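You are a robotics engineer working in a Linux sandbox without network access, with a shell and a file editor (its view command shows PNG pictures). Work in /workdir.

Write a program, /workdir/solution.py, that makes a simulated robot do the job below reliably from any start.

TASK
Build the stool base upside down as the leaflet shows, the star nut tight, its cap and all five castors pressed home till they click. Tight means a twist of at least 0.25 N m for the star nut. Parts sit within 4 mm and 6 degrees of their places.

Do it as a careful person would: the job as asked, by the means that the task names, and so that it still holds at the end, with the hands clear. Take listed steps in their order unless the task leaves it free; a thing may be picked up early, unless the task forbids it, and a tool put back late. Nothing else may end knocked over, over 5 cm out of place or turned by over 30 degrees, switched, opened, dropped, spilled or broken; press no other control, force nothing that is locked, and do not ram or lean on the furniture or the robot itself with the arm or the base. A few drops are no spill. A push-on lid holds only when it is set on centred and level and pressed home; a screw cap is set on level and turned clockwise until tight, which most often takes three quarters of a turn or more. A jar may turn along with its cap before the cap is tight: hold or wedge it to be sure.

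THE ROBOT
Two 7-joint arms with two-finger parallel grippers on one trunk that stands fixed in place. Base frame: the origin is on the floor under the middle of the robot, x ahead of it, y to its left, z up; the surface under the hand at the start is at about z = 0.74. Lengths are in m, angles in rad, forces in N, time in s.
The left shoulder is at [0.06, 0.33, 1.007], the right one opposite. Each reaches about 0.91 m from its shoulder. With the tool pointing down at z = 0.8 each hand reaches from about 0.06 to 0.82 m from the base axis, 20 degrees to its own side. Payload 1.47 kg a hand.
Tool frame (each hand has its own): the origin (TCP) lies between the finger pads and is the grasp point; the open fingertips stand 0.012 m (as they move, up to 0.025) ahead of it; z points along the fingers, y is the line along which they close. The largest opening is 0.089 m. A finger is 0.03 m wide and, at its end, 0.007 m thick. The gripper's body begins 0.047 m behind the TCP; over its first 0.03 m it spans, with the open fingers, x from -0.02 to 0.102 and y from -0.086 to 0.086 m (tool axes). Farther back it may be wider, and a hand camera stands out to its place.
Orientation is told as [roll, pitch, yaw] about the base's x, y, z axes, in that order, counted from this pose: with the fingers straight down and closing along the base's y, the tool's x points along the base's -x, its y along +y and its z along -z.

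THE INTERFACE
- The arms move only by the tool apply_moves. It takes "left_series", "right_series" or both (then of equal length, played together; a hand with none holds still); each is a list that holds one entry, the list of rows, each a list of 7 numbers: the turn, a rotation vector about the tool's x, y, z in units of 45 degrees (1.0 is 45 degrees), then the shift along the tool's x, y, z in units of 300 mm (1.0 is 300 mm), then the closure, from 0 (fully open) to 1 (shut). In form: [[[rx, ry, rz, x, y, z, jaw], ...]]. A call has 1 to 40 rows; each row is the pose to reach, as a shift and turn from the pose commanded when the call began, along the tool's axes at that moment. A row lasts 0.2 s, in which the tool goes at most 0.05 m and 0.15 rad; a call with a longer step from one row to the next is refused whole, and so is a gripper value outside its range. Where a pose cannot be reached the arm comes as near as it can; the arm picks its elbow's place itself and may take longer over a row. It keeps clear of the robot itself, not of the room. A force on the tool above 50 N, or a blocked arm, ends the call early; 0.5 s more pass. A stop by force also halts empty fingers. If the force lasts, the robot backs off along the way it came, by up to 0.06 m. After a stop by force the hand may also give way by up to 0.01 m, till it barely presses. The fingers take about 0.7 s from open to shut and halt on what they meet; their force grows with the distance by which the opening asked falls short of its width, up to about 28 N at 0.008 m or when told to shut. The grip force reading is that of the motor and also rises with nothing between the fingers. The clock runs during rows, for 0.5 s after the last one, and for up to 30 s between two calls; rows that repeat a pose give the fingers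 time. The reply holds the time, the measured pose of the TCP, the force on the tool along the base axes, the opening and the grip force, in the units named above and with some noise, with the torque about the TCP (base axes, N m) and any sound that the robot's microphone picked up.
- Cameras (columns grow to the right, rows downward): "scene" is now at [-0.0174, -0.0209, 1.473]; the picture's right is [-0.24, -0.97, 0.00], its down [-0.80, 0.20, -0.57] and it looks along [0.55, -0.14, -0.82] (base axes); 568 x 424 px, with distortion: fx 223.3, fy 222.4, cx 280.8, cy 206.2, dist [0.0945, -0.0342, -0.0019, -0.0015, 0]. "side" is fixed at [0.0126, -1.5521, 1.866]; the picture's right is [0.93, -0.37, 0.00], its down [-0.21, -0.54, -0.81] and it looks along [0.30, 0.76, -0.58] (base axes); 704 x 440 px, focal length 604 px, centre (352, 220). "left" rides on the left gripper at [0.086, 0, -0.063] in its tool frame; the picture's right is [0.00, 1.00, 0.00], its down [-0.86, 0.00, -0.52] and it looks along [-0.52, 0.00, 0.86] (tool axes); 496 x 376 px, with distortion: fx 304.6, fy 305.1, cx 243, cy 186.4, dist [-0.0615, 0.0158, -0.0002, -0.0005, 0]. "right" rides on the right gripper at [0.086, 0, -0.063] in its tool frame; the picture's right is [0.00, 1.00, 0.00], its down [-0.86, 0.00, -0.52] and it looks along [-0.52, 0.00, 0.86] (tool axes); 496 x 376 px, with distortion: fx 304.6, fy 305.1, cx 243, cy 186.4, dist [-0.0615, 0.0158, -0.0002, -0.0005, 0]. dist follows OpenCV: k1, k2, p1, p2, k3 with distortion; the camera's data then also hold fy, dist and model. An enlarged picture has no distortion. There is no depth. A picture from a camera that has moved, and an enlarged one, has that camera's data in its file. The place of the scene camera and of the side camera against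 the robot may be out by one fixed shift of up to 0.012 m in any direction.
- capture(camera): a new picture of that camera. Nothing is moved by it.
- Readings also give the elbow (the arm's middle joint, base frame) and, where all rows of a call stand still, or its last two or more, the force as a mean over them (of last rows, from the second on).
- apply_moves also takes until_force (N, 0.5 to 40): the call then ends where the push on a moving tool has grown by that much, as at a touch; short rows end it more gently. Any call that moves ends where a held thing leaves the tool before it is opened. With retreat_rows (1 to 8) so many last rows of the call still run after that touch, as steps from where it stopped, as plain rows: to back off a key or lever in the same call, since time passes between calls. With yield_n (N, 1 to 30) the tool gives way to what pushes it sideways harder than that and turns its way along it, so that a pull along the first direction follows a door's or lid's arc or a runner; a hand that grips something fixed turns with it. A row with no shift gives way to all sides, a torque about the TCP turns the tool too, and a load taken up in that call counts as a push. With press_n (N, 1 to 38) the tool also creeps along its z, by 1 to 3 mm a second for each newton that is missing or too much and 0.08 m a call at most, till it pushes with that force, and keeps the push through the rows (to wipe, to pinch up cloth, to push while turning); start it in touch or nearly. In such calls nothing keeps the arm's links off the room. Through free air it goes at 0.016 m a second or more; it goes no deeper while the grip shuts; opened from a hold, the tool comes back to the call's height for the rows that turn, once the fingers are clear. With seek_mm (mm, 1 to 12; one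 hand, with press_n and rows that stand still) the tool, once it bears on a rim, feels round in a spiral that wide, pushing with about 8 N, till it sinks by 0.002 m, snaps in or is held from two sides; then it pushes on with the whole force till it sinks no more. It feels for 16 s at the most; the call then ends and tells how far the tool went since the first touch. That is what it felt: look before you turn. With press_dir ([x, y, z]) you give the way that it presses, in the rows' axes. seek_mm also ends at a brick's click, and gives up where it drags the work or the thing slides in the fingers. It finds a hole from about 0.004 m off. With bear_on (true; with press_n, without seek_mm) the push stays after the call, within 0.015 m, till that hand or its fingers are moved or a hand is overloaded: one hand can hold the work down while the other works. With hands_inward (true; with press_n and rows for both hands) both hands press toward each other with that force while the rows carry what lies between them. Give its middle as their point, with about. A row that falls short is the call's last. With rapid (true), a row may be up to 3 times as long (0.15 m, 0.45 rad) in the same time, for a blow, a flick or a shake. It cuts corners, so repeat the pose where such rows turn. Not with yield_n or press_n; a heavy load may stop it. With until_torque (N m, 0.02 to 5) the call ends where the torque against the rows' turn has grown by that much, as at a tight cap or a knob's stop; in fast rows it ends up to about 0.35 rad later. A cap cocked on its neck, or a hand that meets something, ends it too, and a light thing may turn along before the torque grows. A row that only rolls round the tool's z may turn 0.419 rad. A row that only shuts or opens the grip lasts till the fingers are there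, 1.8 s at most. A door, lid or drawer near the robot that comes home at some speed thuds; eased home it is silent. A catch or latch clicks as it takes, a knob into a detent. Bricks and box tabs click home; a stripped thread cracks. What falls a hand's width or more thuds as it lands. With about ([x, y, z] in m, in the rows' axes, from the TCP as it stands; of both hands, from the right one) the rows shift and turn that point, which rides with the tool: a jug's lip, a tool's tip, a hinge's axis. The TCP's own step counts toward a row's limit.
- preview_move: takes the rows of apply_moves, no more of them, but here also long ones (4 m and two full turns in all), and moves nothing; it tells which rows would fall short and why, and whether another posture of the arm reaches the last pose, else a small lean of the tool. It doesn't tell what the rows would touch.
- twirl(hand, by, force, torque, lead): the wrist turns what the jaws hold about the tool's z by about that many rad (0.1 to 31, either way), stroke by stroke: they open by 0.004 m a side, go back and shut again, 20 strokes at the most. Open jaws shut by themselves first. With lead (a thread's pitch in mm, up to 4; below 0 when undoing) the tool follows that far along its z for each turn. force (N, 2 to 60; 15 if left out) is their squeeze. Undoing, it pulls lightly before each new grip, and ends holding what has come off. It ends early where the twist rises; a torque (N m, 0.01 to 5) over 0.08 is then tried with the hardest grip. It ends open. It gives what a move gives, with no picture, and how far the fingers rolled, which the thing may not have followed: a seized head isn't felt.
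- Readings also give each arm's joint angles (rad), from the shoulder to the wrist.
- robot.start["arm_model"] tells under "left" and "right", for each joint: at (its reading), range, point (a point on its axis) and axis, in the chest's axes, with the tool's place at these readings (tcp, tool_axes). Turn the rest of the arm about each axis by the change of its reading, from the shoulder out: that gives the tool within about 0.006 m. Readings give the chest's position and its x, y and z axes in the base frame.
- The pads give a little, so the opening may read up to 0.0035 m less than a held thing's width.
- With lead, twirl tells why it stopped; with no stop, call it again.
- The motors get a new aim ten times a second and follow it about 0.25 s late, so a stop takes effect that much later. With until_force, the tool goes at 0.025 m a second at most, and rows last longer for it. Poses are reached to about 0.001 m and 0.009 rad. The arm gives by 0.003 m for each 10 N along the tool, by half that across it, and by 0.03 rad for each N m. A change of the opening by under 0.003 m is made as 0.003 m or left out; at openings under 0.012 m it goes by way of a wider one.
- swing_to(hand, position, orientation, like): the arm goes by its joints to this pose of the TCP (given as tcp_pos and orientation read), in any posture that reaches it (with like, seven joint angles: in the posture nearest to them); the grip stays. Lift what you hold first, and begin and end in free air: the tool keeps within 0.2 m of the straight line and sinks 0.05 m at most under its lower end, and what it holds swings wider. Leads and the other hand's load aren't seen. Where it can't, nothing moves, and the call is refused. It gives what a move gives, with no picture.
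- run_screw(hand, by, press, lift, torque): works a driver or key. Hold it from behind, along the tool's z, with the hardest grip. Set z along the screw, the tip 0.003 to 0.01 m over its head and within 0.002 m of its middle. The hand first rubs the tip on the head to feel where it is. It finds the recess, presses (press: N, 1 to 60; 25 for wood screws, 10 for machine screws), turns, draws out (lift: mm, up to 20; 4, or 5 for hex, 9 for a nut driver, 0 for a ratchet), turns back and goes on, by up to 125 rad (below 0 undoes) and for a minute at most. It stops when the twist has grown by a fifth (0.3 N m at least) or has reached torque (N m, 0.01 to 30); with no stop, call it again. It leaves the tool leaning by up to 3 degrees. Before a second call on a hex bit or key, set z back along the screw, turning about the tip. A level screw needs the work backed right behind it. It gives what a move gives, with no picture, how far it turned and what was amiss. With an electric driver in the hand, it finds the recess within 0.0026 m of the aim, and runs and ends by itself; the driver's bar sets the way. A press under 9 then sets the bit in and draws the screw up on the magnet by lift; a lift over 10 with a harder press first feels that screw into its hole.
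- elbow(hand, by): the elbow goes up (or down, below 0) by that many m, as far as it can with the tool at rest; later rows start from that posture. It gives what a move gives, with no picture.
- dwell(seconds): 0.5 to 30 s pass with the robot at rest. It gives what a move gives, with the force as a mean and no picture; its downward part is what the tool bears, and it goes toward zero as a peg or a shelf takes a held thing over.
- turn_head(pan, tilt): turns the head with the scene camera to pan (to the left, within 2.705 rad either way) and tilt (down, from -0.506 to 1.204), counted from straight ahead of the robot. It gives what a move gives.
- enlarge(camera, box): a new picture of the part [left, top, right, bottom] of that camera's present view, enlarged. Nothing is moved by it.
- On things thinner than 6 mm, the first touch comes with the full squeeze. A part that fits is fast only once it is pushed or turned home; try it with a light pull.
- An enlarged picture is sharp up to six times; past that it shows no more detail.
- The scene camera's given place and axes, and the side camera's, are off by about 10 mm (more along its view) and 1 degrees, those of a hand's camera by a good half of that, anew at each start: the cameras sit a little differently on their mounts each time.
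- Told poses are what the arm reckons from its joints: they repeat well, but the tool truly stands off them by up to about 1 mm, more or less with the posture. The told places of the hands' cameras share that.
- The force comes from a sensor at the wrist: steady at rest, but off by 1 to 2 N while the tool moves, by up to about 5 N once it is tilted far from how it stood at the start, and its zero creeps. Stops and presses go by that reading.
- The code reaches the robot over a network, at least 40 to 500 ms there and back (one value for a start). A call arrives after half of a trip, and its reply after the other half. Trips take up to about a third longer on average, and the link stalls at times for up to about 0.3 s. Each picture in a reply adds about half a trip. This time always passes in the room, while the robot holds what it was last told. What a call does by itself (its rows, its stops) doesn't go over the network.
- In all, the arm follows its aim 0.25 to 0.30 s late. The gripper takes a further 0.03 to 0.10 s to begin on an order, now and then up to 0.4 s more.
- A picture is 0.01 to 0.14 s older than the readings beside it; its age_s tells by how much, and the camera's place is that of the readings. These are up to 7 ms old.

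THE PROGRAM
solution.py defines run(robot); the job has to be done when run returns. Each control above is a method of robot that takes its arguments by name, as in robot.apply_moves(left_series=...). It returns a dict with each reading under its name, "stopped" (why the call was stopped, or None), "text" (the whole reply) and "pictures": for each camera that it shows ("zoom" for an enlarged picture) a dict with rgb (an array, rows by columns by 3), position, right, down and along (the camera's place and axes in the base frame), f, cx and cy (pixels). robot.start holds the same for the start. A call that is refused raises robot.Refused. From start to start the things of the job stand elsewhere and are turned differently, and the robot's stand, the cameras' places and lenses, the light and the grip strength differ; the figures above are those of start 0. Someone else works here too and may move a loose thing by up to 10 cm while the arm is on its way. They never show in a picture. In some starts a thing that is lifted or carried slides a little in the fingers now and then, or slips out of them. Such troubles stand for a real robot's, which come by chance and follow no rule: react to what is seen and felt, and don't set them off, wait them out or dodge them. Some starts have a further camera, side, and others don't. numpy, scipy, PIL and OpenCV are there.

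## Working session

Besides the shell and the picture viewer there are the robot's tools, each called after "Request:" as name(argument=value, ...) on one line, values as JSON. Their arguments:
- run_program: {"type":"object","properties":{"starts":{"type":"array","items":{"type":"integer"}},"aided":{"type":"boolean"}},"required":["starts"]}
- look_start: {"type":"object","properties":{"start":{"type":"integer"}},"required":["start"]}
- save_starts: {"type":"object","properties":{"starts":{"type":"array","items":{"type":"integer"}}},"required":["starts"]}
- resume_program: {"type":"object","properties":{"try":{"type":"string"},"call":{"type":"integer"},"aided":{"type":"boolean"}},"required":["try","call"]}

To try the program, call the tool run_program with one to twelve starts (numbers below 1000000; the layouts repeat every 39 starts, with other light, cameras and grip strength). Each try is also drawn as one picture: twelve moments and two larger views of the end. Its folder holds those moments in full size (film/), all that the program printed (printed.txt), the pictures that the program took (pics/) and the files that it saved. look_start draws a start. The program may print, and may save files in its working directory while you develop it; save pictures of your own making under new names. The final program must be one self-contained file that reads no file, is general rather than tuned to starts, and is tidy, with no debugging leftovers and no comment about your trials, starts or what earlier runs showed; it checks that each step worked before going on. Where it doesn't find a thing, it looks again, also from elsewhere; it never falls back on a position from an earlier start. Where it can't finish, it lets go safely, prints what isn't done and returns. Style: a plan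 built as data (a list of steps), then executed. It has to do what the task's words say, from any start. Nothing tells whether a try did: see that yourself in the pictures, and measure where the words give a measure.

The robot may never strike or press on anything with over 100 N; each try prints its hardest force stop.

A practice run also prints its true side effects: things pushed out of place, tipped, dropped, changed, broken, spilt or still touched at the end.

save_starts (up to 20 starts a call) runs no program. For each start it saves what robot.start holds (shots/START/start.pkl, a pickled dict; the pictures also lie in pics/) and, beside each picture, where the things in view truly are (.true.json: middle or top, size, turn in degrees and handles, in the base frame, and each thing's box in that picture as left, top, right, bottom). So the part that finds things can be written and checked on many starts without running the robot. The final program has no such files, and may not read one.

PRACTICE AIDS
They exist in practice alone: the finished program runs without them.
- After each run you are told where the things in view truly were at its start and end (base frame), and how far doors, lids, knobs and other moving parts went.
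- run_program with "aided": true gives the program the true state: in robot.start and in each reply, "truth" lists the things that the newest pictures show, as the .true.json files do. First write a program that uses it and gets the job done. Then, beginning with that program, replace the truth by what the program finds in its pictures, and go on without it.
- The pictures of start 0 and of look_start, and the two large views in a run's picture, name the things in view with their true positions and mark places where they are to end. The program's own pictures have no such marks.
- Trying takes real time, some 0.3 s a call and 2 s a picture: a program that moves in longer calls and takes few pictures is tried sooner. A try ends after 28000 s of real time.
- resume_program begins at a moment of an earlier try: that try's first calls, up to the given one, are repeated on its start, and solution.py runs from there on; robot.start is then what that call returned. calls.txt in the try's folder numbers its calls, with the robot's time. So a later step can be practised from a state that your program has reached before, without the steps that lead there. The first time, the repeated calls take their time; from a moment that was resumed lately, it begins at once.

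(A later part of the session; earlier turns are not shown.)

```bash
cd /workdir/dev; cat src/40_arms.py src/45_hands.py
```

```text
# ----------------------------------------------------------------------------------------------- arms

FINGERS_DOWN = turn(Y, np.pi)
EASY_POSTURE = np.array([0.5, 0.3, -0.15, 1.5, 0.0, 1.2, 0.0])
POSTURE_WEIGHT = np.array([0.0, 0.0, 1.0, 0.0, 0.25, 0.0, 0.0])


class Chain:
    """The joints of one arm; works on many postures at once."""

    def __init__(self, start, hand):
        model = start["arm_model"][hand]
        chest = frame(start["chest position"], *np.array(start["chest axes"]))
        self.zero = np.array(model["at"])
        self.low, self.high = np.array(model["range"]).T
        self.points = carry(chest, model["point"])
        self.axes = unit(np.array(model["axis"]) @ chest[:3, :3].T)
        self.tool = chest @ frame(model["tcp"], *np.array(model["tool_axes"]))
        self.tool[:3, :3] = Rotation.from_matrix(self.tool[:3, :3]).as_matrix()

    def forward(self, joints):
        """Tool poses, and a point and the direction of each joint's axis."""
        poses = np.tile(np.eye(4), (len(joints), 1, 1))
        points, axes = [], []
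        for point, axis, angles in zip(self.points, self.axes, (joints - self.zero).T):
            points.append(poses[:, :3, :3] @ point + poses[:, :3, 3])
            axes.append(poses[:, :3, :3] @ axis)
            link = np.tile(np.eye(4), (len(joints), 1, 1))
            link[:, :3, :3] = Rotation.from_rotvec(angles[:, None] * axis).as_matrix()
            link[:, :3, 3] = point - link[:, :3, :3] @ point
            poses = poses @ link
        return poses @ self.tool, np.stack(points, 1), np.stack(axes, 1)

    def links(self, joints):
        """Points along the forearm and the wrist in each posture."""
        _, points, _ = self.forward(joints)
        shares = np.linspace(0, 1, 5)[:, None]
        return np.concatenate([points[:, None, a] * (1 - shares) + points[:, None, b] * shares
                               for a, b in ((3, 5), (5, 6))], 1)

    def descend(self, goals, joints, rounds, margin):
        """Damped least squares from the given postures; tells which of them arrive."""
        for k in range(rounds + 1):
            poses, points, axes = self.forward(joints)
            error = np.hstack([goals[:, :3, 3] - poses[:, :3, 3],
                               0.25 * rotvec(goals[:, :3, :3] @ poses[:, :3, :3].transpose(0, 2, 1))])
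            if k == rounds:
                return joints, length(error) < 1.5 * MM
            jacobian = np.concatenate([np.cross(axes, poses[:, None, :3, 3] - points), 0.25 * axes], 2)
            ease = 0.3 * POSTURE_WEIGHT * (EASY_POSTURE - joints) * (k < rounds - 5)
            error -= np.einsum("nji,nj->ni", jacobian, ease)
            square = jacobian.transpose(0, 2, 1) @ jacobian + 4e-4 * np.eye(6)
            step = ease + (jacobian @ np.linalg.solve(square, error[..., None]))[..., 0]
            step *= np.minimum(1, 0.6 / (np.abs(step).max(1, keepdims=True) + 1e-9))
            joints = np.clip(joints + step, self.low + margin, self.high - margin)

    def solve(self, goals):
        """The easiest posture for each goal, and its strain (infinite where it is out of reach)."""
        goals = np.asarray(goals)
        seeds = np.tile(EASY_POSTURE, (3 * len(goals), 1))
        seeds[:, 6] = np.tile([-2.1, 0.0, 2.1], len(goals))
        joints, arrived = self.descend(np.repeat(goals, 3, 0), seeds, 24, 0.12)
        strain = np.where(arrived, self.strain(joints), np.inf).reshape(-1, 3)
        best = np.arange(len(goals)), strain.argmin(1)
        return joints.reshape(-1, 3, 7)[best], strain[best]

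    def strain(self, joints):
        """Grows near the ends of the joints' ranges, with a stretched or twisted arm and with the wrist at the trunk."""
        room = np.minimum(joints - self.low, self.high - joints)
        cramped = (np.clip(1 - room / 0.5, 0, 1) ** 2).sum(1)
        stretched = np.clip(1 - (joints[:, 3] - 0.4) / 0.6, 0, 2) ** 2
        twisted = (POSTURE_WEIGHT * (joints - EASY_POSTURE) ** 2).sum(1)
        hugged = np.clip((0.36 - length(self.forward(joints)[1][:, 5, :2])) / 0.1, 0, 2) ** 2
        return cramped + 2 * stretched + 0.3 * twisted + 3 * hugged


WIDEST = 0.0889
CRUISE = 0.105      # a hand and its load cross the bench at least this high over it


@lru_cache(maxsize=None)
def hand_points(gap_mm):
    """Points on the fingers at this opening, and on the rest of the hand, in the tool's frame."""
    solids = finger_solids(gap_mm * MM)
    fingers = Shape(solids[:2] + solids[3:5]).skin(3.5 * MM)
    return fingers, np.vstack([Shape([solids[2], solids[5]]).skin(8 * MM), Shape(HAND_SOLIDS).skin(14 * MM)])


@lru_cache(maxsize=None)
def skin_of(shape):
    return shape.skin(5 * MM)


def tool_at(position, yaw, lean=0.0):
    """A tool pose with the camera on the side of yaw; lean tips the fingers from straight down toward that side."""
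    return shift(*position) @ turn(Z, yaw + np.pi) @ FINGERS_DOWN @ turn(Y, lean)


def camera_on(point, distance, yaw, lean):
    """The tool pose that aims its camera at a point."""
    tool = tool_at([0, 0, 0], yaw, lean)
    camera = tool @ CAMERA_MOUNT
    return shift(*np.asarray(point) - distance * camera[:3, 2] - camera[:3, 3]) @ tool


class Terrain:
    """Heights over the bench, as they are and spread sideways, for telling what a hand would meet."""
    SPREADS = (0, 2, 4, 6, 10, 24, 64)

    def __init__(self, bench, *but, extra=()):
        heights = relief([*bench.bodies(*but), *extra], bench.level)
        for leaflet in bench.all("leaflet"):
            heights[GRID[..., 0] > carry(leaflet.pose, LEAFLET.corners)[:, 0].max()] = 2.0
        self.maps = {spread: grown(heights, spread * MM / CELL) if spread < 20 else
                     cv2.dilate(heights, np.ones((spread + 1,) * 2, np.uint8)) for spread in self.SPREADS}

    def headroom(self, poses, points, spreads):
        """For each spread and pose, how high the lowest of the points is over the terrain."""
        poses = np.asarray(poses, np.float32)
        moved = points.astype(np.float32) @ poses[:, :3, :3].transpose(0, 2, 1) + poses[:, None, :3, 3]
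        index = cells(moved)
        return np.array([(moved[..., 2] - self.maps[spread][index]).min(1) for spread in spreads])

    def crowding(self, poses, gaps):
        """A cost for the hand in each pose, with its fingers at all these openings; infinite where it collides."""
        fingers, rest = (np.vstack(points) for points in zip(*(hand_points(round(gap / MM)) for gap in gaps)))
        tight = self.headroom(poses, fingers, (2, 4, 6, 10)) < 0.7 * MM
        near = self.headroom(poses, rest, (4, 10, 24))
        cost = np.array([2.0, 0.6, 0.25]) @ tight[1:] + 0.8 * (near[1] < 8 * MM) + 0.2 * (near[2] < 12 * MM)
        return np.where(tight[0] | (near[0] < 4 * MM), np.inf, cost)

    def arm_clear(self, chain, joints):
        """Whether forearm and wrist stay off the terrain in each posture."""
        links = chain.links(joints)
        return (links[..., 2] - 0.06 > self.maps[64][cells(links)]).all(1)


class Arm:
    """One arm with its gripper and camera."""

    def __init__(self, robot, name, readings):
        self.robot, self.name, self.readings = robot, name, readings
        self.side = 1 if name == "left" else -1
        self.chain, self.lens = Chain(robot.start, name), Lens()
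        self.pose = self.told_pose()
        self.note_mount(robot.start["pictures"][name])
        self.jaw = 0.0
        self.sounds = ""
        self.load, self.hold = None, None       # the thing in the fingers, and its pose in the tool's frame
        self.rest = tool_at([0.28, 0.56 * self.side, 1.06], 0.3 * self.side, 20 * DEG)

    def read(self, key):
        return np.array(self.readings[f"{self.name}_{key}"])

    @property
    def gap(self):
        return float(self.read("finger_gap"))

    def told_pose(self):
        pose = shift(*self.read("tcp_pos"))
        pose[:3, :3] = Rotation.from_euler("xyz", self.read("orientation")).as_matrix()
        return pose @ FINGERS_DOWN

    def note_mount(self, picture):
        self.lens.offsets.append(difference(self.told_pose() @ CAMERA_MOUNT, camera_pose(picture)))

    def ask(self, control, **arguments):
        try:
            reply = getattr(self.robot, control)(**arguments)
        except self.robot.Refused as refusal:
            raise Refusal(f"the robot refused {control}: {refusal}") from refusal
        self.sounds += str(reply.get("heard") or "")
        return reply

    def now_at(self, pose):
        self.pose = pose
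        if self.load:
            self.load.pose = pose @ self.hold

    def call(self, control, goal=None, **arguments):
        """Runs a control that moves.  The pose asked for is kept as the tool's pose if the tool got there."""
        reply = self.ask(control, **arguments)
        self.readings.update(reply)
        told = self.told_pose()
        miss = np.ones(6) if goal is None or reply["stopped"] else difference(goal, told)
        self.now_at(goal if length(miss[:3]) < 1.3 * MM and length(miss[3:]) < 0.015 else told)
        debug_call(self, control, arguments, reply)
        if self.load and self.jaw == 1 and self.gap < 5 * MM:
            name, self.load = self.load.name, None
            raise Trouble(f"the {name} slipped out of the fingers")
        return reply

    def move(self, goal, stride=0.04, settle=1, **options):
        """A straight move, at so many metres a row."""
        step = difference(self.pose, goal)
        count = int(np.clip(np.ceil(max(length(step[:3]) / stride, length(step[3:]) / 0.12)), 1, 40 - settle))
        scale = np.concatenate([step[3:] / (45 * DEG), step[:3] / 0.3])
        rows = [[*(scale * min(k / count, 1)).tolist(), self.jaw] for k in range(1, count + settle + 1)]
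        return self.call("apply_moves", goal, **{f"{self.name}_series": [rows]}, **options)

    def glide(self, goal, stride=0.04, settle=1):
        """A straight move through free air."""
        for _ in range(2):
            stopped = self.move(goal, stride, settle)["stopped"]
            if stopped:
                break
            if apart(self.pose, goal) < 4 * MM:
                return
        raise Trouble(f"the {self.name} hand did not get where it was sent ({stopped or 'out of reach'})")

    def set_gap(self, gap):
        self.jaw = float(np.clip(1 - gap / WIDEST, 0, 1))
        return self.move(self.pose)

    def open_wide(self):
        if self.gap < WIDEST - 4 * MM:
            self.set_gap(WIDEST)

    def press(self, force, rows, **options):
        """Pushes straight down with this force."""
        return self.move(self.pose, settle=rows, press_n=force, press_dir=(-self.pose[2, :3]).tolist(), **options)

    @property
    def clicked(self):
        return "click" in self.sounds or "snap" in self.sounds

    def look(self, point=None, radius=0.0):
        """A picture, enlarged about a point so that it still shows a radius round it."""
        start = self.robot.start["pictures"][self.name]
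        size = np.array(start["rgb"].shape[1::-1], float)
        corner, extent = np.zeros(2), size
        if point is not None:
            local = carry(inv(self.pose @ self.lens.mount @ self.lens.error), point)
            depth = max(local[2], 0.03)
            extent = size * np.clip(2 * start["f"] * radius / depth / size[1], 0.25, 1)
            corner = np.clip([start["cx"], start["cy"]] + start["f"] * local[:2] / depth - extent / 2, 0, size - extent)
        reply = self.ask("enlarge", camera=self.name, box=np.concatenate([corner, corner + extent]).round().tolist())
        self.note_mount(reply["pictures"]["zoom"])
        view = View(reply["pictures"]["zoom"], self.lens, self.gap)
        debug_look(self, view, reply)
        self.now_at(view.tool)
        return view

    def bulk(self):
        """Points on the hand and its load, in the tool's frame."""
        points = list(hand_points(round(self.gap / MM / 4) * 4))
        return np.vstack(points + ([carry(self.hold, skin_of(self.load.kind.shape))] if self.load else []))

    def reach(self, goals, terrain, rise=0.0):
        """The posture and the strain for each goal, which the hand is to leave again straight upward."""
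        goals = np.asarray(goals)
        joints, strain = self.chain.solve(goals)
        strain[~terrain.arm_clear(self.chain, joints)] = np.inf
        if rise:
            above, arrived = self.chain.descend(shift(z=rise) @ goals, joints, 10, 0.08)
            strain = np.where(arrived, np.maximum(strain, self.chain.strain(above)), np.inf)
        return joints, strain

    def swing(self, goal, joints):
        angles = Rotation.from_matrix((goal @ FINGERS_DOWN)[:3, :3]).as_euler("xyz")
        reply = self.call("swing_to", None, hand=self.name, position=goal[:3, 3].tolist(),
                          orientation=angles.tolist(), like=joints.tolist())
        if reply["stopped"] or apart(self.pose, goal) > 6 * MM:
            raise Trouble(f"the {self.name} arm did not swing through ({reply['stopped']})")

    def unwind(self):
        """Rolls the wrist away from the end of its range."""
        angle = self.read("joint angles")[6]
        excess = angle - np.clip(angle, self.chain.low[6] + 0.6, self.chain.high[6] - 0.6)
        if excess:
            self.move(self.pose @ turn(Z, -excess * self.chain.axes[6] @ self.chain.tool[:3, 2]))

    def way_to(self, goal, posture, detour, height, terrain):
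        """Stops (pose, posture) on a way that crosses at this height; none if it does not keep off the terrain."""
        points = self.bulk()
        first, last = (lifted(pose, max(0.0, height - carry(pose, points)[:, 2].min())) for pose in (self.pose, goal))
        ends, arrived = self.chain.descend(np.array([first, last]), np.array([self.read("joint angles"), posture]), 10, 0.0)
        postures = [ends[0], *(self.chain.solve([pose])[0][0] for pose in detour), ends[1]]
        way = np.vstack([np.linspace(a, b, 30) for a, b in zip(postures[:-1], postures[1:])])
        room = terrain.headroom(self.chain.forward(way)[0], points, (24,))[0]
        clear = room.min() > min(0.012, room[0] - 0.002, room[-1] - 0.002) and terrain.arm_clear(self.chain, way[2:-2]).all()
        return list(zip([first, *detour, last], postures)) if arrived.all() and clear else []

    def travel(self, goal, bench, terrain):
        """Up, across by the joints and down to a goal."""
        postures, strain = self.chain.solve([goal])
        if np.isinf(strain[0]):
            raise Trouble(f"the {self.name} hand cannot reach its goal")
        detours = [[]] + [[tool_at([0.42, y * self.side, 1.08], yaw)] for y in (0.3, 0.1) for yaw in (0.0, 1.6, -1.6)]
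        for detour, extra in itertools.product(detours, (0.0, 0.04, 0.09)):
            stops = self.way_to(goal, postures[0], detour, bench.level + CRUISE + extra, terrain)
            if not stops:
                continue
            if apart(stops[0][0], self.pose) > 2 * MM:
                self.glide(stops[0][0], 0.03, 0)
            try:
                for stop in stops[1:]:
                    self.swing(*stop)
            except Refusal:
                debug("refused", len(detour), extra, self.read("joint angles"), stop[1])
                continue
            if apart(goal, self.pose) > 3 * MM:
                self.glide(goal, 0.03)
            return
        raise Trouble(f"no free way for the {self.name} hand")
```

```bash
cd /workdir/dev; cat src/50_plan.py
```

```text
# ------------------------------------------------------------------------------------------- planning

SLOTS = [turn(Z, 72 * DEG * k) @ shift(0.120) for k in range(5)]
STACK = {"plate": 38 * MM, "washer": 51 * MM, "nut": 53.5 * MM, "cap": 68.5 * MM}
SOCKET = np.array([75, 0, 30]) * MM
STEM_ROOT = np.array([17, 0, -33]) * MM
# The point with which each part enters the assembly, and how far it then sinks.
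MOUTH = {"leg": np.array([-80, 0, 7]) * MM, "castor": np.array([17, 0, -53]) * MM, **dict.fromkeys(STACK, np.zeros(3))}
ENTRY = {"leg": 31 * MM, "castor": 20 * MM, **{name: 76 * MM - height for name, height in STACK.items()}}
TURNING_HAND = Shape([drum(112, 0, 420)])       # the space that a hand sweeps as it turns the nut
SAFE_MARGIN = 0.12          # loads are carried and set down this far inside the bench's edge, where they can be
MOST_LEAN = 62 * DEG        # of the fingers, from straight down
SHORT_DROP = 7 * MM         # a thing that is set down tilted may fall this far, as the fingers meet the bench first
WASHER_DROP = 6 * MM        # the fingertips reach under the washer, so it is let go this high over its seat


def spun_like(place, pose, pivot):
    """A place, turned about the upright line through a pivot so that it heads like a pose."""
    return turned_at(place, turn(Z, rotvec(pose @ inv(place))[2]), carry(place, pivot))


def places_for(name, bench):
    """The poses, in the hub's frame, that the next part of a kind may take."""
    fitted = bench.fitted(name)
    if name == "leg":
        return [slot for slot in SLOTS if all(apart(slot, leg.place) > 0.05 for leg in fitted)]
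    if name == "castor":
        sockets = [carry(leg.place, SOCKET) for leg in bench.all("leg")]
        return [shift(*socket) @ turn(Z, yaw) @ shift(*-STEM_ROOT) for socket in sockets
                for yaw in np.arange(0, 360, 20) * DEG
                if all(length(carry(castor.place, STEM_ROOT) - socket) > 0.05 for castor in fitted)]
    return [shift(z=STACK[name]) @ turn(Z, yaw) for yaw in np.arange(0, 360, 20) * DEG]


def home_place(thing):
    """The place of a fitted part once it is all the way down."""
    name, mouth = thing.name, MOUTH[thing.name]
    height = {"leg": 0.0, "castor": SOCKET[2] - STEM_ROOT[2], **STACK}[name] + mouth[2]
    return lifted(thing.place, height - carry(thing.place, mouth)[2])


def pinches(thing):
    """Ways to pinch a thing, in its frame and in mm: middle, closing line, width, points of contact, cost."""
    def patch(u, us, v, vs):
        return np.array([a * u + b * v for a in us for b in vs])

    name, up = thing.name, thing.pose[2, :3]
    if name == "leg":
        found = []
        for x in (-40, -28, -15, 0, 15, 30, 42):
            width, height, cost, along = 29 - 0.063 * x, 31.3 - 0.0965 * x, abs(x + 20) / 50, range(-14, 15, 4)
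            found += [([x, 0, height - 5.8 if up[2] > 0 else 7], Y, width, patch(X, along, Z, range(-8, 6, 2)), cost),
                      ([x, 11 * np.sign(up[1]), height / 2], Z, height, patch(X, along, Y, range(-3, 4)), cost)]
        return found
    if name == "castor":
        found = [([0, 0, 0], Y, 47, patch(X, range(-12, 13, 4), Z, range(-12, 13, 4)), 0.2)] * int(abs(up[1]) < 0.7)
        for angle in np.arange(0, 180, 15) * DEG:
            line = turn(Y, angle)[:3, 0]
            for offset in (0, 8 * np.sign(up[1])):
                found.append(([0, offset, 0], line, 51, patch(Y, np.arange(-21, 22, 3) - offset, X, [0]),
                              0.02 * abs(offset)))
        return found
    width, low, high = {"hub": (10, 50, 75), "plate": (40, 3, 13), "washer": (30, 0, 2), "nut": (42, 6, 14),
                        "cap": (18, 0, 8.7)}[name]
    contact = patch(Z, np.linspace(low - high, high - low, 9) / 2, X, [0])
    if name == "nut":
        return [(turn(Z, a)[:3, 0] * 1.1 + [0, 0, 10], turn(Z, a)[:3, 0], width,
                 patch(Z, range(-4, 5), turn(Z, a)[:3, 1], [-9, 9]), 0.0) for a in np.arange(0, 360, 72) * DEG]
    level = heading(np.cross(up, Z)) if abs(up[2]) < 0.99 else 0.0
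    return [([0, 0, (low + high) / 2], turn(Z, level + a)[:3, 0], width, contact, 0.0)
            for a in np.arange(0, 180, 20) * DEG]


@dataclass
class Grasp:
    tool: np.ndarray        # the tool's pose in the thing's frame
    width: float
    opening: float
    cost: float


def hand_poses(thing, middle, line, width, contact):
    """Tool poses, in a thing's frame, that lay the pads on a pinch; their costs, and which are much alike."""
    up = thing.pose[2, :3]
    down = unit(line * (line @ up) - up)
    if thing.kind.period < 360 and abs(up[2]) > 0.7:
        down = -np.sign(up[2]) * Z
    tools, costs, sorts = [], [], []
    for sign, lean in itertools.product((1, -1), (0, 15, -15, 30, -30, 45, -45, 55, -55)):
        axes = frame(np.multiply(middle, MM), np.cross(sign * line, down), sign * line, down) @ turn(Y, lean * DEG)
        local = contact @ axes[:3, :3]
        for depth, side in itertools.product((0, 1, 2, 3.5, 5, 8, 12, 17), (0, 6, -6, 9, -9, 12, -12) if lean else (0,)):
            held = ((local[:, 2] < depth - 0.5) & (np.abs(local[:, 0] + side) < 14.5)).mean()
            if held > (0.2 if thing.name == "washer" else 0.35) and depth < local[:, 2].max() + 7:
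                tools.append(axes @ shift(-side * MM, 0, depth * MM - finger_reach(width * MM)))
                costs.append(2 * (1 - held) + 0.02 * abs(side) + 0.4 / (depth + 1))
                sorts.append((sign, lean, depth, side) if thing.name == "cap" and up[2] < 0.7 else (sign, lean))
    return np.array(tools), np.array(costs), sorts


def grasps(thing, terrain):
    """The grasps of a thing that are clear of it and of all else, also on the hand's way to them."""
    found, own = [], Terrain(Bench(0.0))
    for middle, line, width, contact, cost in pinches(thing):
        slope = abs(line @ thing.pose[2, :3])
        if slope > 0.73:
            continue
        tools, costs, sorts = hand_poses(thing, middle, line, width, contact)
        if not len(tools):
            continue
        poses = thing.pose @ tools
        squared = turned_at(thing.pose, swing(way_out(poses[0]), Z), thing.middle)
        own.maps[0] = relief([(thing.kind.shape, squared)], 0.0)
        best, openings = np.full(len(tools), np.inf), np.zeros(len(tools))
        for spare, extra in ((14, 0.0), (7, 0.5)):
            gaps = (width + 5) * MM, (width + spare) * MM
            fingers = np.vstack([points for gap in gaps for points in hand_points(round(gap / MM))])
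            crowding = extra + terrain.crowding(poses, gaps)
            if slope > 0.1:
                crowding = np.maximum(crowding, terrain.crowding(shift(*0.025 * way_out(poses[0])) @ poses, gaps))
            crowding[own.headroom(squared @ tools, fingers, (0,))[0] < 0.5 * MM] = np.inf
            openings[crowding < best] = gaps[1]
            best = np.minimum(best, crowding)
        costs, taken = costs + best + cost + 3 * slope, set()
        for k in np.argsort(costs):
            if np.isfinite(costs[k]) and sorts[k] not in taken:
                taken.add(sorts[k])
                found.append(Grasp(tools[k], width * MM, openings[k], costs[k]))
    return found


def rolled(options, leg, terrain):
    """Grasps over a leg's edges, for where it lies too far off for the hand to stand square over it."""
    found = [Grasp(turned_at(grasp.tool, turn(X, roll * DEG), carry(grasp.tool, [0, 0, 0.015])),
                   grasp.width + 0.14 * abs(roll) * MM, grasp.width + 26 * MM, grasp.cost + abs(roll) / 8)
             for grasp in options for roll in (10, -10, 17, -17, 24, -24)]
    return [grasp for grasp in found
            if np.isfinite(terrain.crowding([leg.pose @ grasp.tool], (grasp.width + 5 * MM, grasp.opening))[0])]


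def lean_of(tools):
    """The angle between the fingers and straight down."""
    return np.arccos(np.clip(-tools[..., 2, 2], -1, 1))


def fitting_cost(name, grasp):
    """How ill a grasp suits the fitting of a part; infinite where it will not do."""
    lean = lean_of(grasp.tool)
    if name == "leg":
        return np.inf if lean > 35 * DEG or grasp.tool[0, 0] > 0 else 2 * lean
    if name == "castor":
        sight = unit(carry(grasp.tool, CAMERA_MOUNT[:3, 3]) - MOUTH[name])
        beside_stem = MOUTH[name] + 6 * MM * unit(sight * [1, 1, 0]) + 8 * MM * Z
        hidden = np.isfinite(CASTOR.entry(beside_stem[None], sight[None], -1 * MM)[0]) or sight[2] < 0.2
        return np.inf if lean > 62 * DEG or hidden else 1.2 * lean + 3 * abs(grasp.tool[2, 1])
    return np.inf if lean > {"nut": 1, "cap": 17}.get(name, 32) * DEG else 3 * lean


@dataclass
class Transfer:
    arm: Arm
    thing: Thing
    grasp: Grasp
    goal: int       # index into the goals that were offered
    cost: float


def plan_transfer(arms, thing, goals, terrain, fitting, goal_costs=0.0):
    """The best hand, grasp and goal for taking a thing to one of some poses, or None."""
    if not len(goals):
        return None
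    options = [replace(grasp, cost=grasp.cost + (fitting_cost(thing.name, grasp) if fitting else 0))
               for grasp in grasps(thing, terrain)]
    options = [grasp for grasp in options if np.isfinite(grasp.cost)]
    goals = shift(z=WASHER_DROP * (thing.name == "washer")) @ np.asarray(goals)
    best = best_transfer(arms, thing, options, goals, goal_costs, terrain)
    if best is None and thing.name == "leg" and not fitting:
        return best_transfer(arms, thing, rolled(options, thing, terrain), goals, goal_costs, terrain)
    return best


def best_transfer(arms, thing, options, goals, goal_costs, terrain):
    best = None
    for arm in arms if options else []:
        picks = thing.pose @ np.array([grasp.tool for grasp in options])
        costs = arm.reach(picks, terrain, CRUISE)[1] + [grasp.cost for grasp in options] + 0.6 * lean_of(picks)
        pairs = []
        for k in np.argsort(costs):
            if np.isinf(costs[k]) or len({pair[1] for pair in pairs}) == 40:
                break
            places = goals @ options[k].tool
            usable = np.flatnonzero(lean_of(places) < MOST_LEAN)[:300]
            if len(usable):
                gaps = options[k].width, options[k].width + 8 * MM
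                total = costs[k] + (0.6 * lean_of(places) + goal_costs)[usable] + terrain.crowding(places[usable], gaps)
                pairs += [(cost, k, goal) for cost, goal in zip(total, usable) if np.isfinite(cost)]
        pairs.sort()
        for start in range(0, min(len(pairs), 600), 150):
            batch = pairs[start:start + 150]
            if best and batch[0][0] >= best.cost:
                break
            strains = arm.reach([goals[goal] @ options[k].tool for _, k, goal in batch], terrain, CRUISE)[1]
            for (cost, k, goal), strain in zip(batch, strains):
                if cost + strain < (best.cost if best else np.inf):
                    best = Transfer(arm, thing, options[k], goal, cost + strain)
    return best


def plan_tightening(bench, arms):
    """The hand that is to turn the nut and the side of its camera; the leg that the other holds, and how."""
    hub, terrain = bench.hub.pose, Terrain(bench)
    holds = []
    for leg in bench.all("leg"):
        around = Terrain(bench, leg, extra=[(TURNING_HAND, hub)])
        holds += [(leg, grasp) for grasp in grasps(leg, around) if grasp.tool[0, 3] > 0.025]
    yaws = np.arange(0, 360, 30) * DEG
    choices = []
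    for turner, holder in (arms, arms[::-1]) if holds else []:
        joints, strain = turner.reach([tool_at(hub[:3, 3] + 0.085 * Z, yaw) for yaw in yaws], terrain, 0.05)
        postures, costs = holder.reach([leg.pose @ grasp.tool for leg, grasp in holds], terrain, CRUISE)
        turning = turner.chain.links(joints)[strain.argmin()]
        between = length(holder.chain.links(postures)[:, :, None] - turning).min((1, 2))
        costs += strain.min() + [grasp.cost + lean_of(grasp.tool) for _, grasp in holds] + 30 * np.clip(0.26 - between, 0, 1)
        choices.append((costs.min(), turner, yaws[strain.argmin()], *holds[costs.argmin()]))
        debug("tightening", turner.name, costs.min(), between[costs.argmin()], lean_of(choices[-1][-1].tool) / DEG)
    cost, *choice = min(choices, key=lambda item: item[0], default=(np.inf,))
    if np.isinf(cost):
        raise Trouble("there is no way to hold the base and turn the nut")
    return choice


def star_points():
    """Points along the finished base, in the hub's frame, and the room that each needs round it."""
    radii = np.array([60, 75, 90, 105, 120, 135, 150, 165, 180, 195])
    rooms = np.array([24, 36, 38, 38, 38, 30, 22, 20, 20, 22])
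    points = np.vstack([[0, 0, 0], *fivefold([np.outer(radii, X)])])
    return points * MM, np.concatenate([[68], np.tile(rooms, 5)]) * MM


def in_the_way(bench, pose, hub_only=False):
    """The loose parts that lie where a base with its hub in this pose is to be built."""
    points, rooms = star_points()
    count = 1 if hub_only else None

    def hinders(thing):
        if (room_in(~footprint([thing.body]))[cells(carry(pose, points[:count]))] < rooms[:count] - 5 * MM).any():
            return True
        hemmed_in = not hub_only and thing.name != "leg" and length((thing.middle - pose[:3, 3])[:2]) < 0.22
        return hemmed_in and not grasps(thing, Terrain(Bench(bench.level), extra=finished_base(pose)))

    return [thing for thing in bench.things if thing.free and thing.name != "hub" and hinders(thing)]


def choose_site(bench, arms):
    """Where to build: on the bench, within reach, off the fixtures, with the least to clear away."""
    points, rooms = star_points()
    hub = bench.hub.pose
    x, y, yaw = np.mgrid[0.34:0.70:0.01, -0.24:0.24:0.01, 0:72 * DEG:4 * DEG].reshape(3, -1)
    x, y, yaw = np.append(x, hub[0, 3]), np.append(y, hub[1, 3]), np.append(yaw, heading(hub[:3, 0]))
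    spots = (x + 1j * y)[:, None] + np.exp(1j * yaw)[:, None] * (points[:, 0] + 1j * points[:, 1])
    index = cells(np.stack([spots.real, spots.imag], -1))
    cost = np.where(np.arange(len(x)) < len(x) - 1, 1.2, 0.0)
    cost += 100 * np.clip(0.03 - room_in(bench.top)[index].min(1), 0, 1) + 50 * (room_in(bench.top)[index].min(1) < 0.012)
    for arm in arms:
        stretch = np.abs(spots - complex(*arm.chain.points[0, :2]))
        cost += 25 * np.clip(stretch[:, 0] - 0.57, 0, 1) + 10 * np.clip(0.3 - stretch.min(1), 0, 1)
    for thing in bench.things:
        if thing is bench.hub:
            continue
        spare = (room_in(~footprint([thing.body]))[index] - rooms).min(1)
        if thing.kind.loose:
            under_hub = room_in(~footprint([thing.body]))[index[0][:, 0], index[1][:, 0]] < rooms[0]
            cost += np.where(under_hub | (thing.name != "leg"), 1.0, 0.3) * (spare < 0)
        else:
            wanted = 0.05 if thing.name == "leaflet" else 0.01
            cost += 50 * (spare < -4 * MM) + 1.0 * np.clip(1 - spare / wanted, 0, 2)
    best = cost.argmin()
    debug("site", x[best], y[best], yaw[best] / DEG, cost[best], "stay", cost[-1])
    return shift(x[best], y[best], bench.level) @ turn(Z, yaw[best])


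def finished_base(site):
    """The bodies of the hub, its legs and the plate as they will stand."""
    return [(HUB, site), (PLATE, lifted(site, STACK["plate"]))] + [(LEG, site @ slot) for slot in SLOTS]


def spare_places(bench, arms, thing, site):
    """Roomy poses within easy reach in which a thing may be set aside, and their costs: the best way up first."""
    kind = thing.kind
    taken = footprint(bench.bodies(thing))
    if site is not None:
        taken |= footprint(finished_base(site), 0.012) | (length(GRID - site[:2, 3]) < 0.15)
    on_top = room_in(bench.top)
    room = np.minimum(room_in(~taken), on_top + 0.02) * (on_top > 0.015)
    shoulders = np.array([arm.chain.points[0, :2] for arm in arms])
    stretch = np.clip(np.min([np.abs(length(GRID - shoulder) - 0.45) for shoulder in shoulders], 0) - 0.08, 0, 1)
    merit = np.minimum(room, kind.shape.radius + 0.05) - 0.5 * stretch - 0.05 * length(GRID - thing.middle[:2])
    merit -= 0.2 * np.clip(SAFE_MARGIN - on_top, 0, 1) + (on_top < 0.04)
    spots = []
    for _ in range(14):
        spots.append(np.unravel_index(merit.argmax(), merit.shape))
        merit[length(GRID - GRID[spots[-1]]) < 0.07] = -np.inf
    spins = np.arange(0, 360 if kind.period else 180, kind.period or 20) * DEG
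    ways = [[turn(X, sign * tilt * DEG) @ turn(Z, spin) for sign in (1, -1) for spin in spins] if tilt else [UPRIGHT]
            for tilt in kind.tilts]
    for rests in ways + [[thing.pose]]:
        poses, costs = [], []
        for spot, rest, yaw in itertools.product(spots, rests, np.arange(0, 360, 30) * DEG):
            pose = kind.resting(rest, *GRID[spot], bench.level + SHORT_DROP * (rest is not UPRIGHT), yaw)
            spare = room[cells(carry(pose, skin_of(kind.shape)))].min()
            if spare > 0.008:
                outward = unit(GRID[spot] - shoulders[length(shoulders - GRID[spot]).argmin()])
                poses.append(pose)
                costs.append(2.5 * max(1 - spare / 0.05, 0) + 12 * stretch[spot] + 0.8 * pose[:2, 2] @ outward
                             + length(GRID[spot] - thing.middle[:2]))
        if poses:
            yield np.array(poses), np.array(costs)
```

```bash
cd /workdir/dev; cat src/60_seeing.py src/70_handling.py
```

```text
# --------------------------------------------------------------------------------------------- seeing

SURVEY = {"left": [(0.42, 0.12), (0.70, 0.12), (0.70, 0.40), (0.42, 0.40)],
          "right": [(0.42, -0.48), (0.70, -0.48), (0.70, -0.18), (0.42, -0.18)]}
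SURVEY_VARIANTS = [(0, 0, 0), (0.03, -0.04, 8 * DEG), (-0.05, 0.04, -8 * DEG)]
STRAIGHT_DOWN = 31 * DEG        # the lean at which a hand's camera looks straight down
IN_FINGERS = np.array([1.2 * MM, 1.2 * MM, 1.2 * MM, 1 * DEG, 4 * DEG, 3 * DEG])
SHIFTED = np.array([5 * MM, 5 * MM, 0.3 * MM, 0.05 * DEG, 0.05 * DEG, 3 * DEG])
SEATED = np.array([0.2 * MM, 0.2 * MM, 8 * MM, 0.1 * DEG, 0.1 * DEG, 15 * DEG])
SIDEWAYS = np.array([0.003 * MM, 3 * MM, 2 * MM, 0.02 * DEG, 0.02 * DEG, 0.02 * DEG])


class Lookout:
    """The two arms, and what their cameras have shown of the bench."""

    def __init__(self, robot):
        readings = dict(robot.start)
        self.arms = [Arm(robot, name, readings) for name in HANDS]
        self.bench = Bench(0.74)
        self.calibrated = False
        self.surveys = 0
        self.mirages = []       # things that a closer look did not find; the next survey passes them over

    def terrain(self, *but, extra=()):
        return Terrain(self.bench, *but, *[arm.load for arm in self.arms], extra=extra)

    def other(self, arm):
        return self.arms[arm is self.arms[0]]

    def nearest_arm(self, thing):
        return min(self.arms, key=lambda arm: length(arm.chain.points[0] - thing.middle))

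    def park(self, arm):
        if apart(arm.pose, arm.rest) > 0.02:
            arm.travel(arm.rest, self.bench, self.terrain())

    def travel(self, arm, goal):
        self.park(self.other(arm))
        arm.travel(goal, self.bench, self.terrain())

    def viewpoints(self, arm, point, distance, *but):
        """Tool poses from which the camera sees a point freely, the directions of sight, and their costs."""
        terrain = self.terrain(*but)
        poses = np.array([camera_on(point, distance, yaw * DEG, lean * DEG)
                          for yaw in range(0, 360, 30) for lean in (45, 31, 15, 0, -15)])
        sights = (poses @ CAMERA_MOUNT)[:, :3, 2]
        joints, costs = arm.reach(poses, terrain, 0.03)
        costs += self.terrain().crowding(shift(z=-0.015) @ poses, [WIDEST]) + 0.8 * length(sights[:, :2])
        rays = point - sights[:, None] * np.linspace(0.015, distance, 30)[:, None]
        costs += 2.0 * (rays[..., 2] < terrain.maps[6][cells(rays)]).any(1)
        return poses, sights, costs + 0.12 * length(joints - arm.read("joint angles"))

    def close_views(self, arm, point, radius, count, *but):
        """Close pictures of a point and a radius round it, from different sides; none if it is out of reach."""
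        arm.open_wide()
        poses, sights, costs = self.viewpoints(arm, point, 0.17 + 0.5 * radius, *but)
        if np.isinf(costs.min()):
            poses, sights, costs = self.viewpoints(arm, point, 0.30, *but)
        views = []
        while len(views) < count and np.isfinite(costs.min()):
            best = costs.argmin()
            self.travel(arm, poses[best])
            views.append(arm.look(point, radius + 0.02))
            costs = costs + 6 * np.clip(0.65 - length(sights - sights[best]), 0, 1)
        return views

    def two_views(self, thing, arm=None):
        return self.close_views(arm or self.nearest_arm(thing), thing.middle, thing.kind.shape.radius, 2, thing)

    def photograph_bench(self):
        """Pictures of the whole bench, each time from other places."""
        views = []
        ahead, aside, lean = SURVEY_VARIANTS[self.surveys % len(SURVEY_VARIANTS)]
        self.surveys += 1
        for arm in self.arms:
            self.park(self.other(arm))
            arm.open_wide()
            for x, y in SURVEY[arm.name]:
                self.travel(arm, camera_on([x + ahead, y + aside, self.bench.level], 0.42, 0.0, STRAIGHT_DOWN + lean))
                views.append(arm.look())
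            if arm.lens.bench_hue is None:
                arm.lens.bench_hue = learn_bench_hue(views[-4:], self.bench.level)
        return views

    def calibrate_camera(self, arm, survey):
        """Sees the hub from all sides, and works out from that how the camera sits on the hand."""
        hub = self.bench.hub
        poses, _, costs = self.viewpoints(arm, hub.middle, 0.21, hub)
        offsets = (poses @ CAMERA_MOUNT)[:, :3, :3].reshape(len(poses), -1)
        views = [view for view in survey if view.lens is arm.lens and view.shows(view.project(hub.middle), 40)]
        novelty = np.full(len(poses), 2.5)
        for _ in range(5):
            best = np.argmin(np.where(costs < 3.5, costs, np.inf) * 0.3 - novelty)
            novelty = np.minimum(novelty, length(offsets - offsets[best]) + length(poses[:, :3, 2] - poses[best, :3, 2]))
            self.travel(arm, poses[best])
            views.append(arm.look(hub.middle, 0.095))
        guesses = [lifted(hub.pose, z * MM) @ turn(Z, yaw * DEG) for z in (-14, -7, 0, 7, 14) for yaw in (-3, 0, 3)]
        fits = [(view, *locate(alone(HUB), guesses, [view], 0.04, LEVEL, keep=2)) for view in views]
        for view, pose, agreement in fits:
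            debug_fit("cal", [view], [(HUB, pose)])
        good = [(view, pose) for view, pose, agreement in fits if agreement > 0.45]
        if len(good) < 4:
            raise Trouble("the hub was not seen well enough to calibrate on")
        error, pose, misses = calibrate(*zip(*good), self.bench.level)
        debug("calibration", arm.name, (difference(np.eye(4), error) * 1000).round(1), pose[:3, 3], misses.round(1), np.round([f[2] for f in fits], 2))
        if np.sort(misses)[-2] > 2.0:
            raise Trouble("the views of the hub disagree")
        arm.lens.error, hub.pose = error, pose
        return pose[2, 3]

    def get_bearings(self):
        """Surveys the bench and calibrates both cameras."""
        bench = self.bench
        views = self.photograph_bench()
        bench.things = []
        bench.find_top(views, 25)
        for name in ("leaflet", "hub"):
            bench.find(KINDS[name], views, calibrated=False)
        bench.level = np.mean([self.calibrate_camera(arm, views) for arm in self.arms[::-1]])
        bench.hub.pose[2, 3], bench.hub.sure = bench.level, True
        bench.find_top(views, 8)
        self.calibrated = True
        self.take_stock(views, [bench.hub])

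    def take_stock(self, views, known):
        """Finds all but the known things, and looks closer at what matches poorly."""
        bench = self.bench
        bench.things, mirages, self.mirages = known, self.mirages, []
        for _ in range(3):
            for kind in KINDS.values():
                bench.find(kind, views, mirages)
            doubtful = [thing for thing in bench.things if thing.free and not thing.sure and thing.score < 0.75]
            unreal = [thing for thing in doubtful if not self.examine(thing)]
            if not unreal:
                return
            mirages += unreal
            bench.things = [thing for thing in bench.things if thing not in unreal]

    def find_base(self, views):
        """Finds the hub with all that is fitted to it, which may have been moved."""
        bench = self.bench
        members = [(thing.kind.shape, thing.place) for thing in bench.assembly()]
        near = facing(views, bench.hub.middle)
        pose, agreement = fit(members, bench.hub.pose, near, RESTING)
        guesses = [bench.hub.pose @ turn(Z, yaw * DEG) for yaw in range(-60, 61, 2)]
        moved, better = locate(members, guesses, near, 0.11, RESTING)
        debug("resurvey", (difference(bench.hub.pose, pose) * 1000).round(1), agreement, (difference(bench.hub.pose, moved) * 1000).round(1), better)
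        if max(agreement, better) < 0.3:
            raise Trouble("the base was not found again")
        bench.move_assembly(moved if better > agreement + 0.03 else pose)

    def examine(self, thing, arm=None):
        """Looks closely at a loose thing and finds how it lies; tells whether it is there."""
        kind, bench = thing.kind, self.bench
        views = self.two_views(thing, arm)
        if not views:
            return False
        members, others = alone(kind.shape), bench.bodies(thing)
        x, y = thing.middle[:2]
        yaws = heading(thing.pose[:3, 0]) + LEG_YAWS if kind.name == "leg" else None
        pose, agreement = locate(members, bench.guesses(kind, x, y, thing, yaws=yaws), views, 0.015, RESTING, others)
        debug("examine", kind.name, carry(pose, kind.middle), round(tilt_of(pose) / DEG), agreement)
        leaning = [fit(members, start, views, LOOSE, others) for start in (pose, thing.pose)]
        if agreement < 0.62:
            guesses = [kind.resting(way, x, y, level) for way in kind.any_way(pose) for level in bench.supports(x, y, thing)]
            leaning += [locate(members, guesses, order, 0.022, LOOSE, others, 8) for order in (views, views[::-1])]
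        free, better = best_of(leaning, members, views, others)
        rise = np.abs(carry(free, kind.shape.corners) - carry(pose, kind.shape.corners))[:, 2].max()
        debug("   leaning", carry(free, kind.middle), round(tilt_of(free) / DEG), better, rise)
        if better > agreement + 0.05 and rise > 2.5 * MM:
            pose, agreement = free, better
        debug_fit("exam", views, [(kind.shape, pose)], others)
        if agreement > 0.45:
            thing.pose, thing.sure = pose, True
        return agreement > 0.45

    def make_sure(self, thing, arm=None):
        if not thing.sure and not self.examine(thing, arm):
            self.mirages.append(thing)
            raise Trouble(f"the {thing.name} is not where it was seen")

    def see_core(self, view):
        """Corrects the pose of the base by its hub, plate and washer; the plate hides how the hub is turned."""
        bench = self.bench
        core = [thing for thing in bench.assembly() if thing.name in ("hub", "plate", "washer")]
        members, others = [(thing.kind.shape, thing.place) for thing in core], bench.bodies(*core)
        freedom = SHIFTED * [1, 1, 1, 1, 1, 0.002 if bench.fitted("plate") else 1]
        pose, agreement = fit(members, bench.hub.pose, [view], freedom, others)
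        debug("core", (difference(bench.hub.pose, pose) * 1000).round(2), agreement)
        debug_fit("base", [view], [(s, pose @ p) for s, p in members], others)
        if agreement < 0.4:
            raise Trouble("the base is not where it was seen")
        bench.move_assembly(pose)

    def see_leg(self, leg, views, freedom=SHIFTED, axes=np.eye(3)):
        """Corrects the place of a fitted leg, which has some play in its slot."""
        bench = self.bench
        pose, agreement = fit(alone(LEG), leg.pose, views, freedom, bench.bodies(leg), (6, 4, 3, 2, 1.5, 1, 0.7), axes)
        debug("leg", (difference(leg.pose, pose) * 1000).round(2), agreement)
        debug_fit("leg", views, [(LEG, pose)], bench.bodies(leg))
        if agreement < 0.35:
            raise Trouble("a leg is not where it was fitted")
        leg.pose, leg.place = pose, inv(bench.hub.pose) @ pose

    def see_socket(self, place, view, side_on):
        """The place of a castor, as corrected by a picture of its socket; side on, it shows no depth."""
        root = carry(self.bench.hub.pose @ place, STEM_ROOT)
        leg = min(self.bench.all("leg"), key=lambda leg: length(carry(leg.pose, SOCKET) - root))
        self.see_leg(leg, [view], SIDEWAYS if side_on else SHIFTED, turn(Z, heading(root - view.pose[:3, 3]))[:3, :3])
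        return shift(*carry(leg.place, SOCKET) - carry(place, STEM_ROOT)) @ place

    def see_seat(self, thing, place, views):
        """Looks for a part on its way into a place; if it is there, it counts as fitted as it stands."""
        kind, bench = thing.kind, self.bench
        mouth = shift(*MOUTH[kind.name])
        members, others = [(kind.shape, inv(mouth))], bench.bodies(thing)
        seat = bench.hub.pose @ place @ mouth
        guesses = [lifted(seat, height) @ turn(Z, yaw) for height in np.arange(0, ENTRY[kind.name], 2.5 * MM)
                   for yaw in ((-2 * DEG, 0, 2 * DEG) if kind.name == "leg" else kind.yaws(UPRIGHT, 9))]
        freedom = SEATED * ([5, 5, 1, 10, 40, 1] if kind.name == "leg" else 1)
        axes = seat[:3, :3]
        starts = [seat, *slide(members, guesses, views[0], 1.5 * MM, others)] if views else [seat]
        pose, agreement = best_of([fit(members, start, views, freedom, others, axes=axes) for start in starts],
                                  members, views, others)
        off = pose[:3, 3] - seat[:3, 3]
        debug("seat", kind.name, (off * 1000).round(2), tilt_of(pose) / DEG, agreement)
        debug_fit("seat", views, [(kind.shape, pose @ inv(mouth))], others)
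        if agreement < 0.42 or length(off[:2]) > 3.5 * MM or not -3 * MM < off[2] < ENTRY[kind.name] - 1 * MM:
            return False
        thing.pose = pose @ inv(mouth)
        thing.place = inv(bench.hub.pose) @ thing.pose
        return True

    def see_load(self, arm, view):
        """Corrects the pose of the load in the fingers, where the picture shows it clearly otherwise."""
        thing, others = arm.load, self.bench.bodies(arm.load)
        members, axes = alone(thing.kind.shape), view.tool[:3, :3]
        size = min(1.0, thing.kind.shape.radius / 0.05) ** 2        # a small thing shows little of its tilt
        freedom = IN_FINGERS * [1, 1, 1, size, size, size]
        kept = fit(members, thing.pose, [view], freedom / 1000, others, (0.7,))[1]
        fits = [(thing.pose, kept + 0.02), fit(members, thing.pose, [view], freedom, others, axes=axes)]
        if max(agreement for _, agreement in fits) < 0.62:
            slips = [([x * MM, 0, z * MM], Y * angle) for x in (-5, 0, 5) for z in (0, 5, 10) for angle in (-12, 0, 12)]
            slips += [([0, 0, 0], X * angle) for angle in (-24, -17, -10, 10, 17, 24)]
            for step, angles in slips:
                slid = shift(*axes @ step) @ turned_at(thing.pose, turn(axes @ angles, DEG), carry(view.tool, 0.01 * Z))
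                pose, agreement = fit(members, slid, [view], freedom, others, axes=axes)
                fits.append((pose, agreement - 0.08))
        pose, agreement = max(fits, key=lambda item: item[1])
        debug("load", (difference(view.tool, pose @ inv(arm.hold)) * 1000).round(2), agreement, kept)
        debug_fit("load", [view], [(thing.kind.shape, pose)], others)
        if agreement < 0.38:
            raise Trouble(f"the {thing.name} is not in the fingers as it was taken")
        thing.pose, arm.hold = pose, inv(view.tool) @ pose


# ------------------------------------------------------------------------------------------- handling

FEELING_HEIGHT = 0.06       # under this height over its goal, a hand goes down by feel


class Handler(Lookout):
    """Picks things up and puts them down."""

    def __init__(self, robot):
        super().__init__(robot)
        self.site = None

    def look_at_load(self, arm):
        view = arm.look(arm.load.middle, arm.load.kind.shape.radius + 0.012)
        self.see_load(arm, view)
        return view

    def close_on(self, arm, thing, grasp):
        """Goes down from over a thing and pinches it; on a washer that lies flat, the tips slide on its ground."""
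        goal = thing.pose @ grasp.tool
        arm.jaw = 1 - grasp.opening / WIDEST
        arm.glide(backed(goal, FEELING_HEIGHT - 0.01), settle=3)
        grazing = thing.name == "washer" and carry(grasp.tool, [0, 0, finger_reach(grasp.width)])[2] > 0
        if arm.move(goal, 0.005, until_force=6)["stopped"] and apart(arm.pose, goal) > 2.5 * MM:
            raise Trouble(f"the fingers met something on their way down to the {thing.name}")
        if grazing:
            arm.press(2.5, 6)
            arm.jaw = 1.0
            arm.press(2.5, 8)
        else:
            arm.set_gap(0.0)
        if abs(arm.gap + 1 * MM - grasp.width) > 5 * MM:
            raise Trouble(f"the fingers did not close on the {thing.name}")

    def pick(self, plan):
        arm, thing, grasp = plan.arm, plan.thing, plan.grasp
        debug("pick", thing.name, arm.name, "cost", plan.cost, "lean", lean_of(thing.pose @ grasp.tool) / DEG, lean_of(grasp.tool) / DEG, "slope", (thing.pose @ grasp.tool)[2, 1], "open", grasp.opening, carry(inv(grasp.tool), np.zeros(3)))
        arm.open_wide()
        self.travel(arm, backed(thing.pose @ grasp.tool, FEELING_HEIGHT))
        view = arm.look(thing.middle, thing.kind.shape.radius + 0.012)
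        pose, agreement = fit(alone(thing.kind.shape), thing.pose, [view], SHIFTED, self.bench.bodies(thing))
        debug("hover", (difference(thing.pose, pose) * 1000).round(2), agreement)
        debug_fit("hover", [view], [(thing.kind.shape, pose)], self.bench.bodies(thing))
        if agreement < 0.4:
            raise Trouble(f"the {thing.name} is no longer where it was")
        thing.pose = pose
        self.close_on(arm, thing, grasp)
        arm.load, arm.hold = thing, inv(arm.pose) @ thing.pose
        arm.glide(lifted(arm.pose, 0.035), 0.008)
        self.look_at_load(arm)
        self.draw_in(arm)

    def draw_in(self, arm):
        """Brings a load that hangs near an edge of the bench further in, just clear of what lies there."""
        spot = arm.load.middle[:2]
        inner = GRID[self.bench.inside(SAFE_MARGIN)]
        step = inner[length(inner - spot).argmin()] - spot
        way = np.array([shift(*share * step) @ arm.pose for share in np.linspace(0, 1, 12)])
        rise = max(0.0, 0.008 - self.terrain().headroom(way, arm.bulk(), (10,)).min())
        if length(step) > 0.02 and rise < 0.04 and np.isfinite(arm.reach([lifted(way[-1], rise)], self.terrain(), CRUISE)[1][0]):
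            if rise > 1 * MM:
                arm.glide(lifted(way[0], rise), 0.015, 0)
            arm.glide(lifted(way[-1], rise), 0.02, 0)

    def release(self, arm):
        """Opens the fingers a little, the lower one staying where it is, and draws them away."""
        line = arm.pose[:3, 1]
        arm.load, arm.jaw = None, max(0.0, 1 - (arm.gap + 9 * MM) / WIDEST)
        arm.move(shift(*4.5 * MM * line * line[2]) @ arm.pose, settle=2)
        arm.glide(backed(arm.pose, 0.05), 0.015, 0)

    def set_down(self, arm, goal, anyhow=False):
        """Lowers the load by feel and lets go of it; anyhow, also where it bears on something too early."""
        thing = arm.load
        goal = lifted(goal, self.bench.level - carry(goal, thing.kind.shape.corners)[:, 2].min())
        self.travel(arm, lifted(goal @ inv(arm.hold), FEELING_HEIGHT))
        with suppress(Trouble):
            self.look_at_load(arm)
        tool = goal @ inv(arm.hold)
        arm.move(lifted(tool, FEELING_HEIGHT - 0.01), 0.01, 0)
        if not arm.move(lifted(tool, 0.008), 0.005, 0, until_force=4)["stopped"]:
            arm.move(lifted(tool, -0.003), 0.0015, until_force=3)
        if arm.pose[2, 3] - tool[2, 3] > 0.012 and not anyhow:
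            self.bench.things.append(Thing(thing.kind, goal))
            raise Trouble(f"the {thing.name} met something on its way down")
        thing.pose, thing.sure = goal, False
        self.release(arm)

    def set_aside(self, thing):
        """Moves a thing to a roomy place, the right way up if it can; tells whether there was a way."""
        self.make_sure(thing)
        for goals, costs in spare_places(self.bench, self.arms, thing, self.site):
            plan = plan_transfer(self.arms, thing, goals, self.terrain(thing), False, costs)
            if plan:
                debug("aside", thing.name, thing.middle, "->", carry(goals[plan.goal], thing.kind.middle), tilt_of(goals[plan.goal]) / DEG)
                self.pick(plan)
                self.set_down(plan.arm, goals[plan.goal])
                return True
        return False

    def shift_away(self, thing):
        """Sets a thing aside, or else a neighbour that hinders the fingers."""
        neighbours = sorted((other for other in self.bench.things if other.free and other is not thing and
                             (footprint([other.body]) & footprint([thing.body], 0.08)).any()),
                            key=lambda other: length(other.middle - thing.middle))
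        if not any(self.set_aside(one) for one in [thing, *neighbours]):
            raise Trouble(f"there is no way to take hold of the {thing.name}")

    def put_back(self, arm):
        """Gets rid of the load, at a roomy place."""
        terrain = self.terrain()
        for goals, costs in spare_places(self.bench, self.arms, arm.load, self.site):
            tools = shift(z=SHORT_DROP) @ goals @ inv(arm.hold)
            usable = np.flatnonzero(lean_of(tools) < MOST_LEAN)[:600]
            if len(usable):
                costs = (costs + lean_of(tools))[usable] + terrain.crowding(tools[usable], (arm.gap, arm.gap + 9 * MM))
                costs += arm.reach(tools[usable], terrain, CRUISE)[1]
                if np.isfinite(costs.min()):
                    return self.set_down(arm, goals[usable[costs.argmin()]], anyhow=True)
        raise Trouble(f"there is no room to put down the {arm.load.name}")

    def free_hands(self):
        """Lets go of what stands on the bench, lifts both hands and puts down what they carry."""
        for arm in self.arms:
            if not arm.load and arm.jaw == 1 and arm.gap > 5 * MM:
                arm.set_gap(arm.gap + 9 * MM)
            if arm.pose[2, 3] < self.bench.level + 0.16:
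                arm.move((lifted if arm.load else backed)(arm.pose, 0.06), 0.01)
            if not arm.load:
                arm.unwind()
        for arm in sorted(self.arms, key=lambda arm: arm.pose[2, 3]):
            if not arm.load:
                self.park(arm)
        for arm in self.arms:
            if arm.load:
                self.put_back(arm)
```

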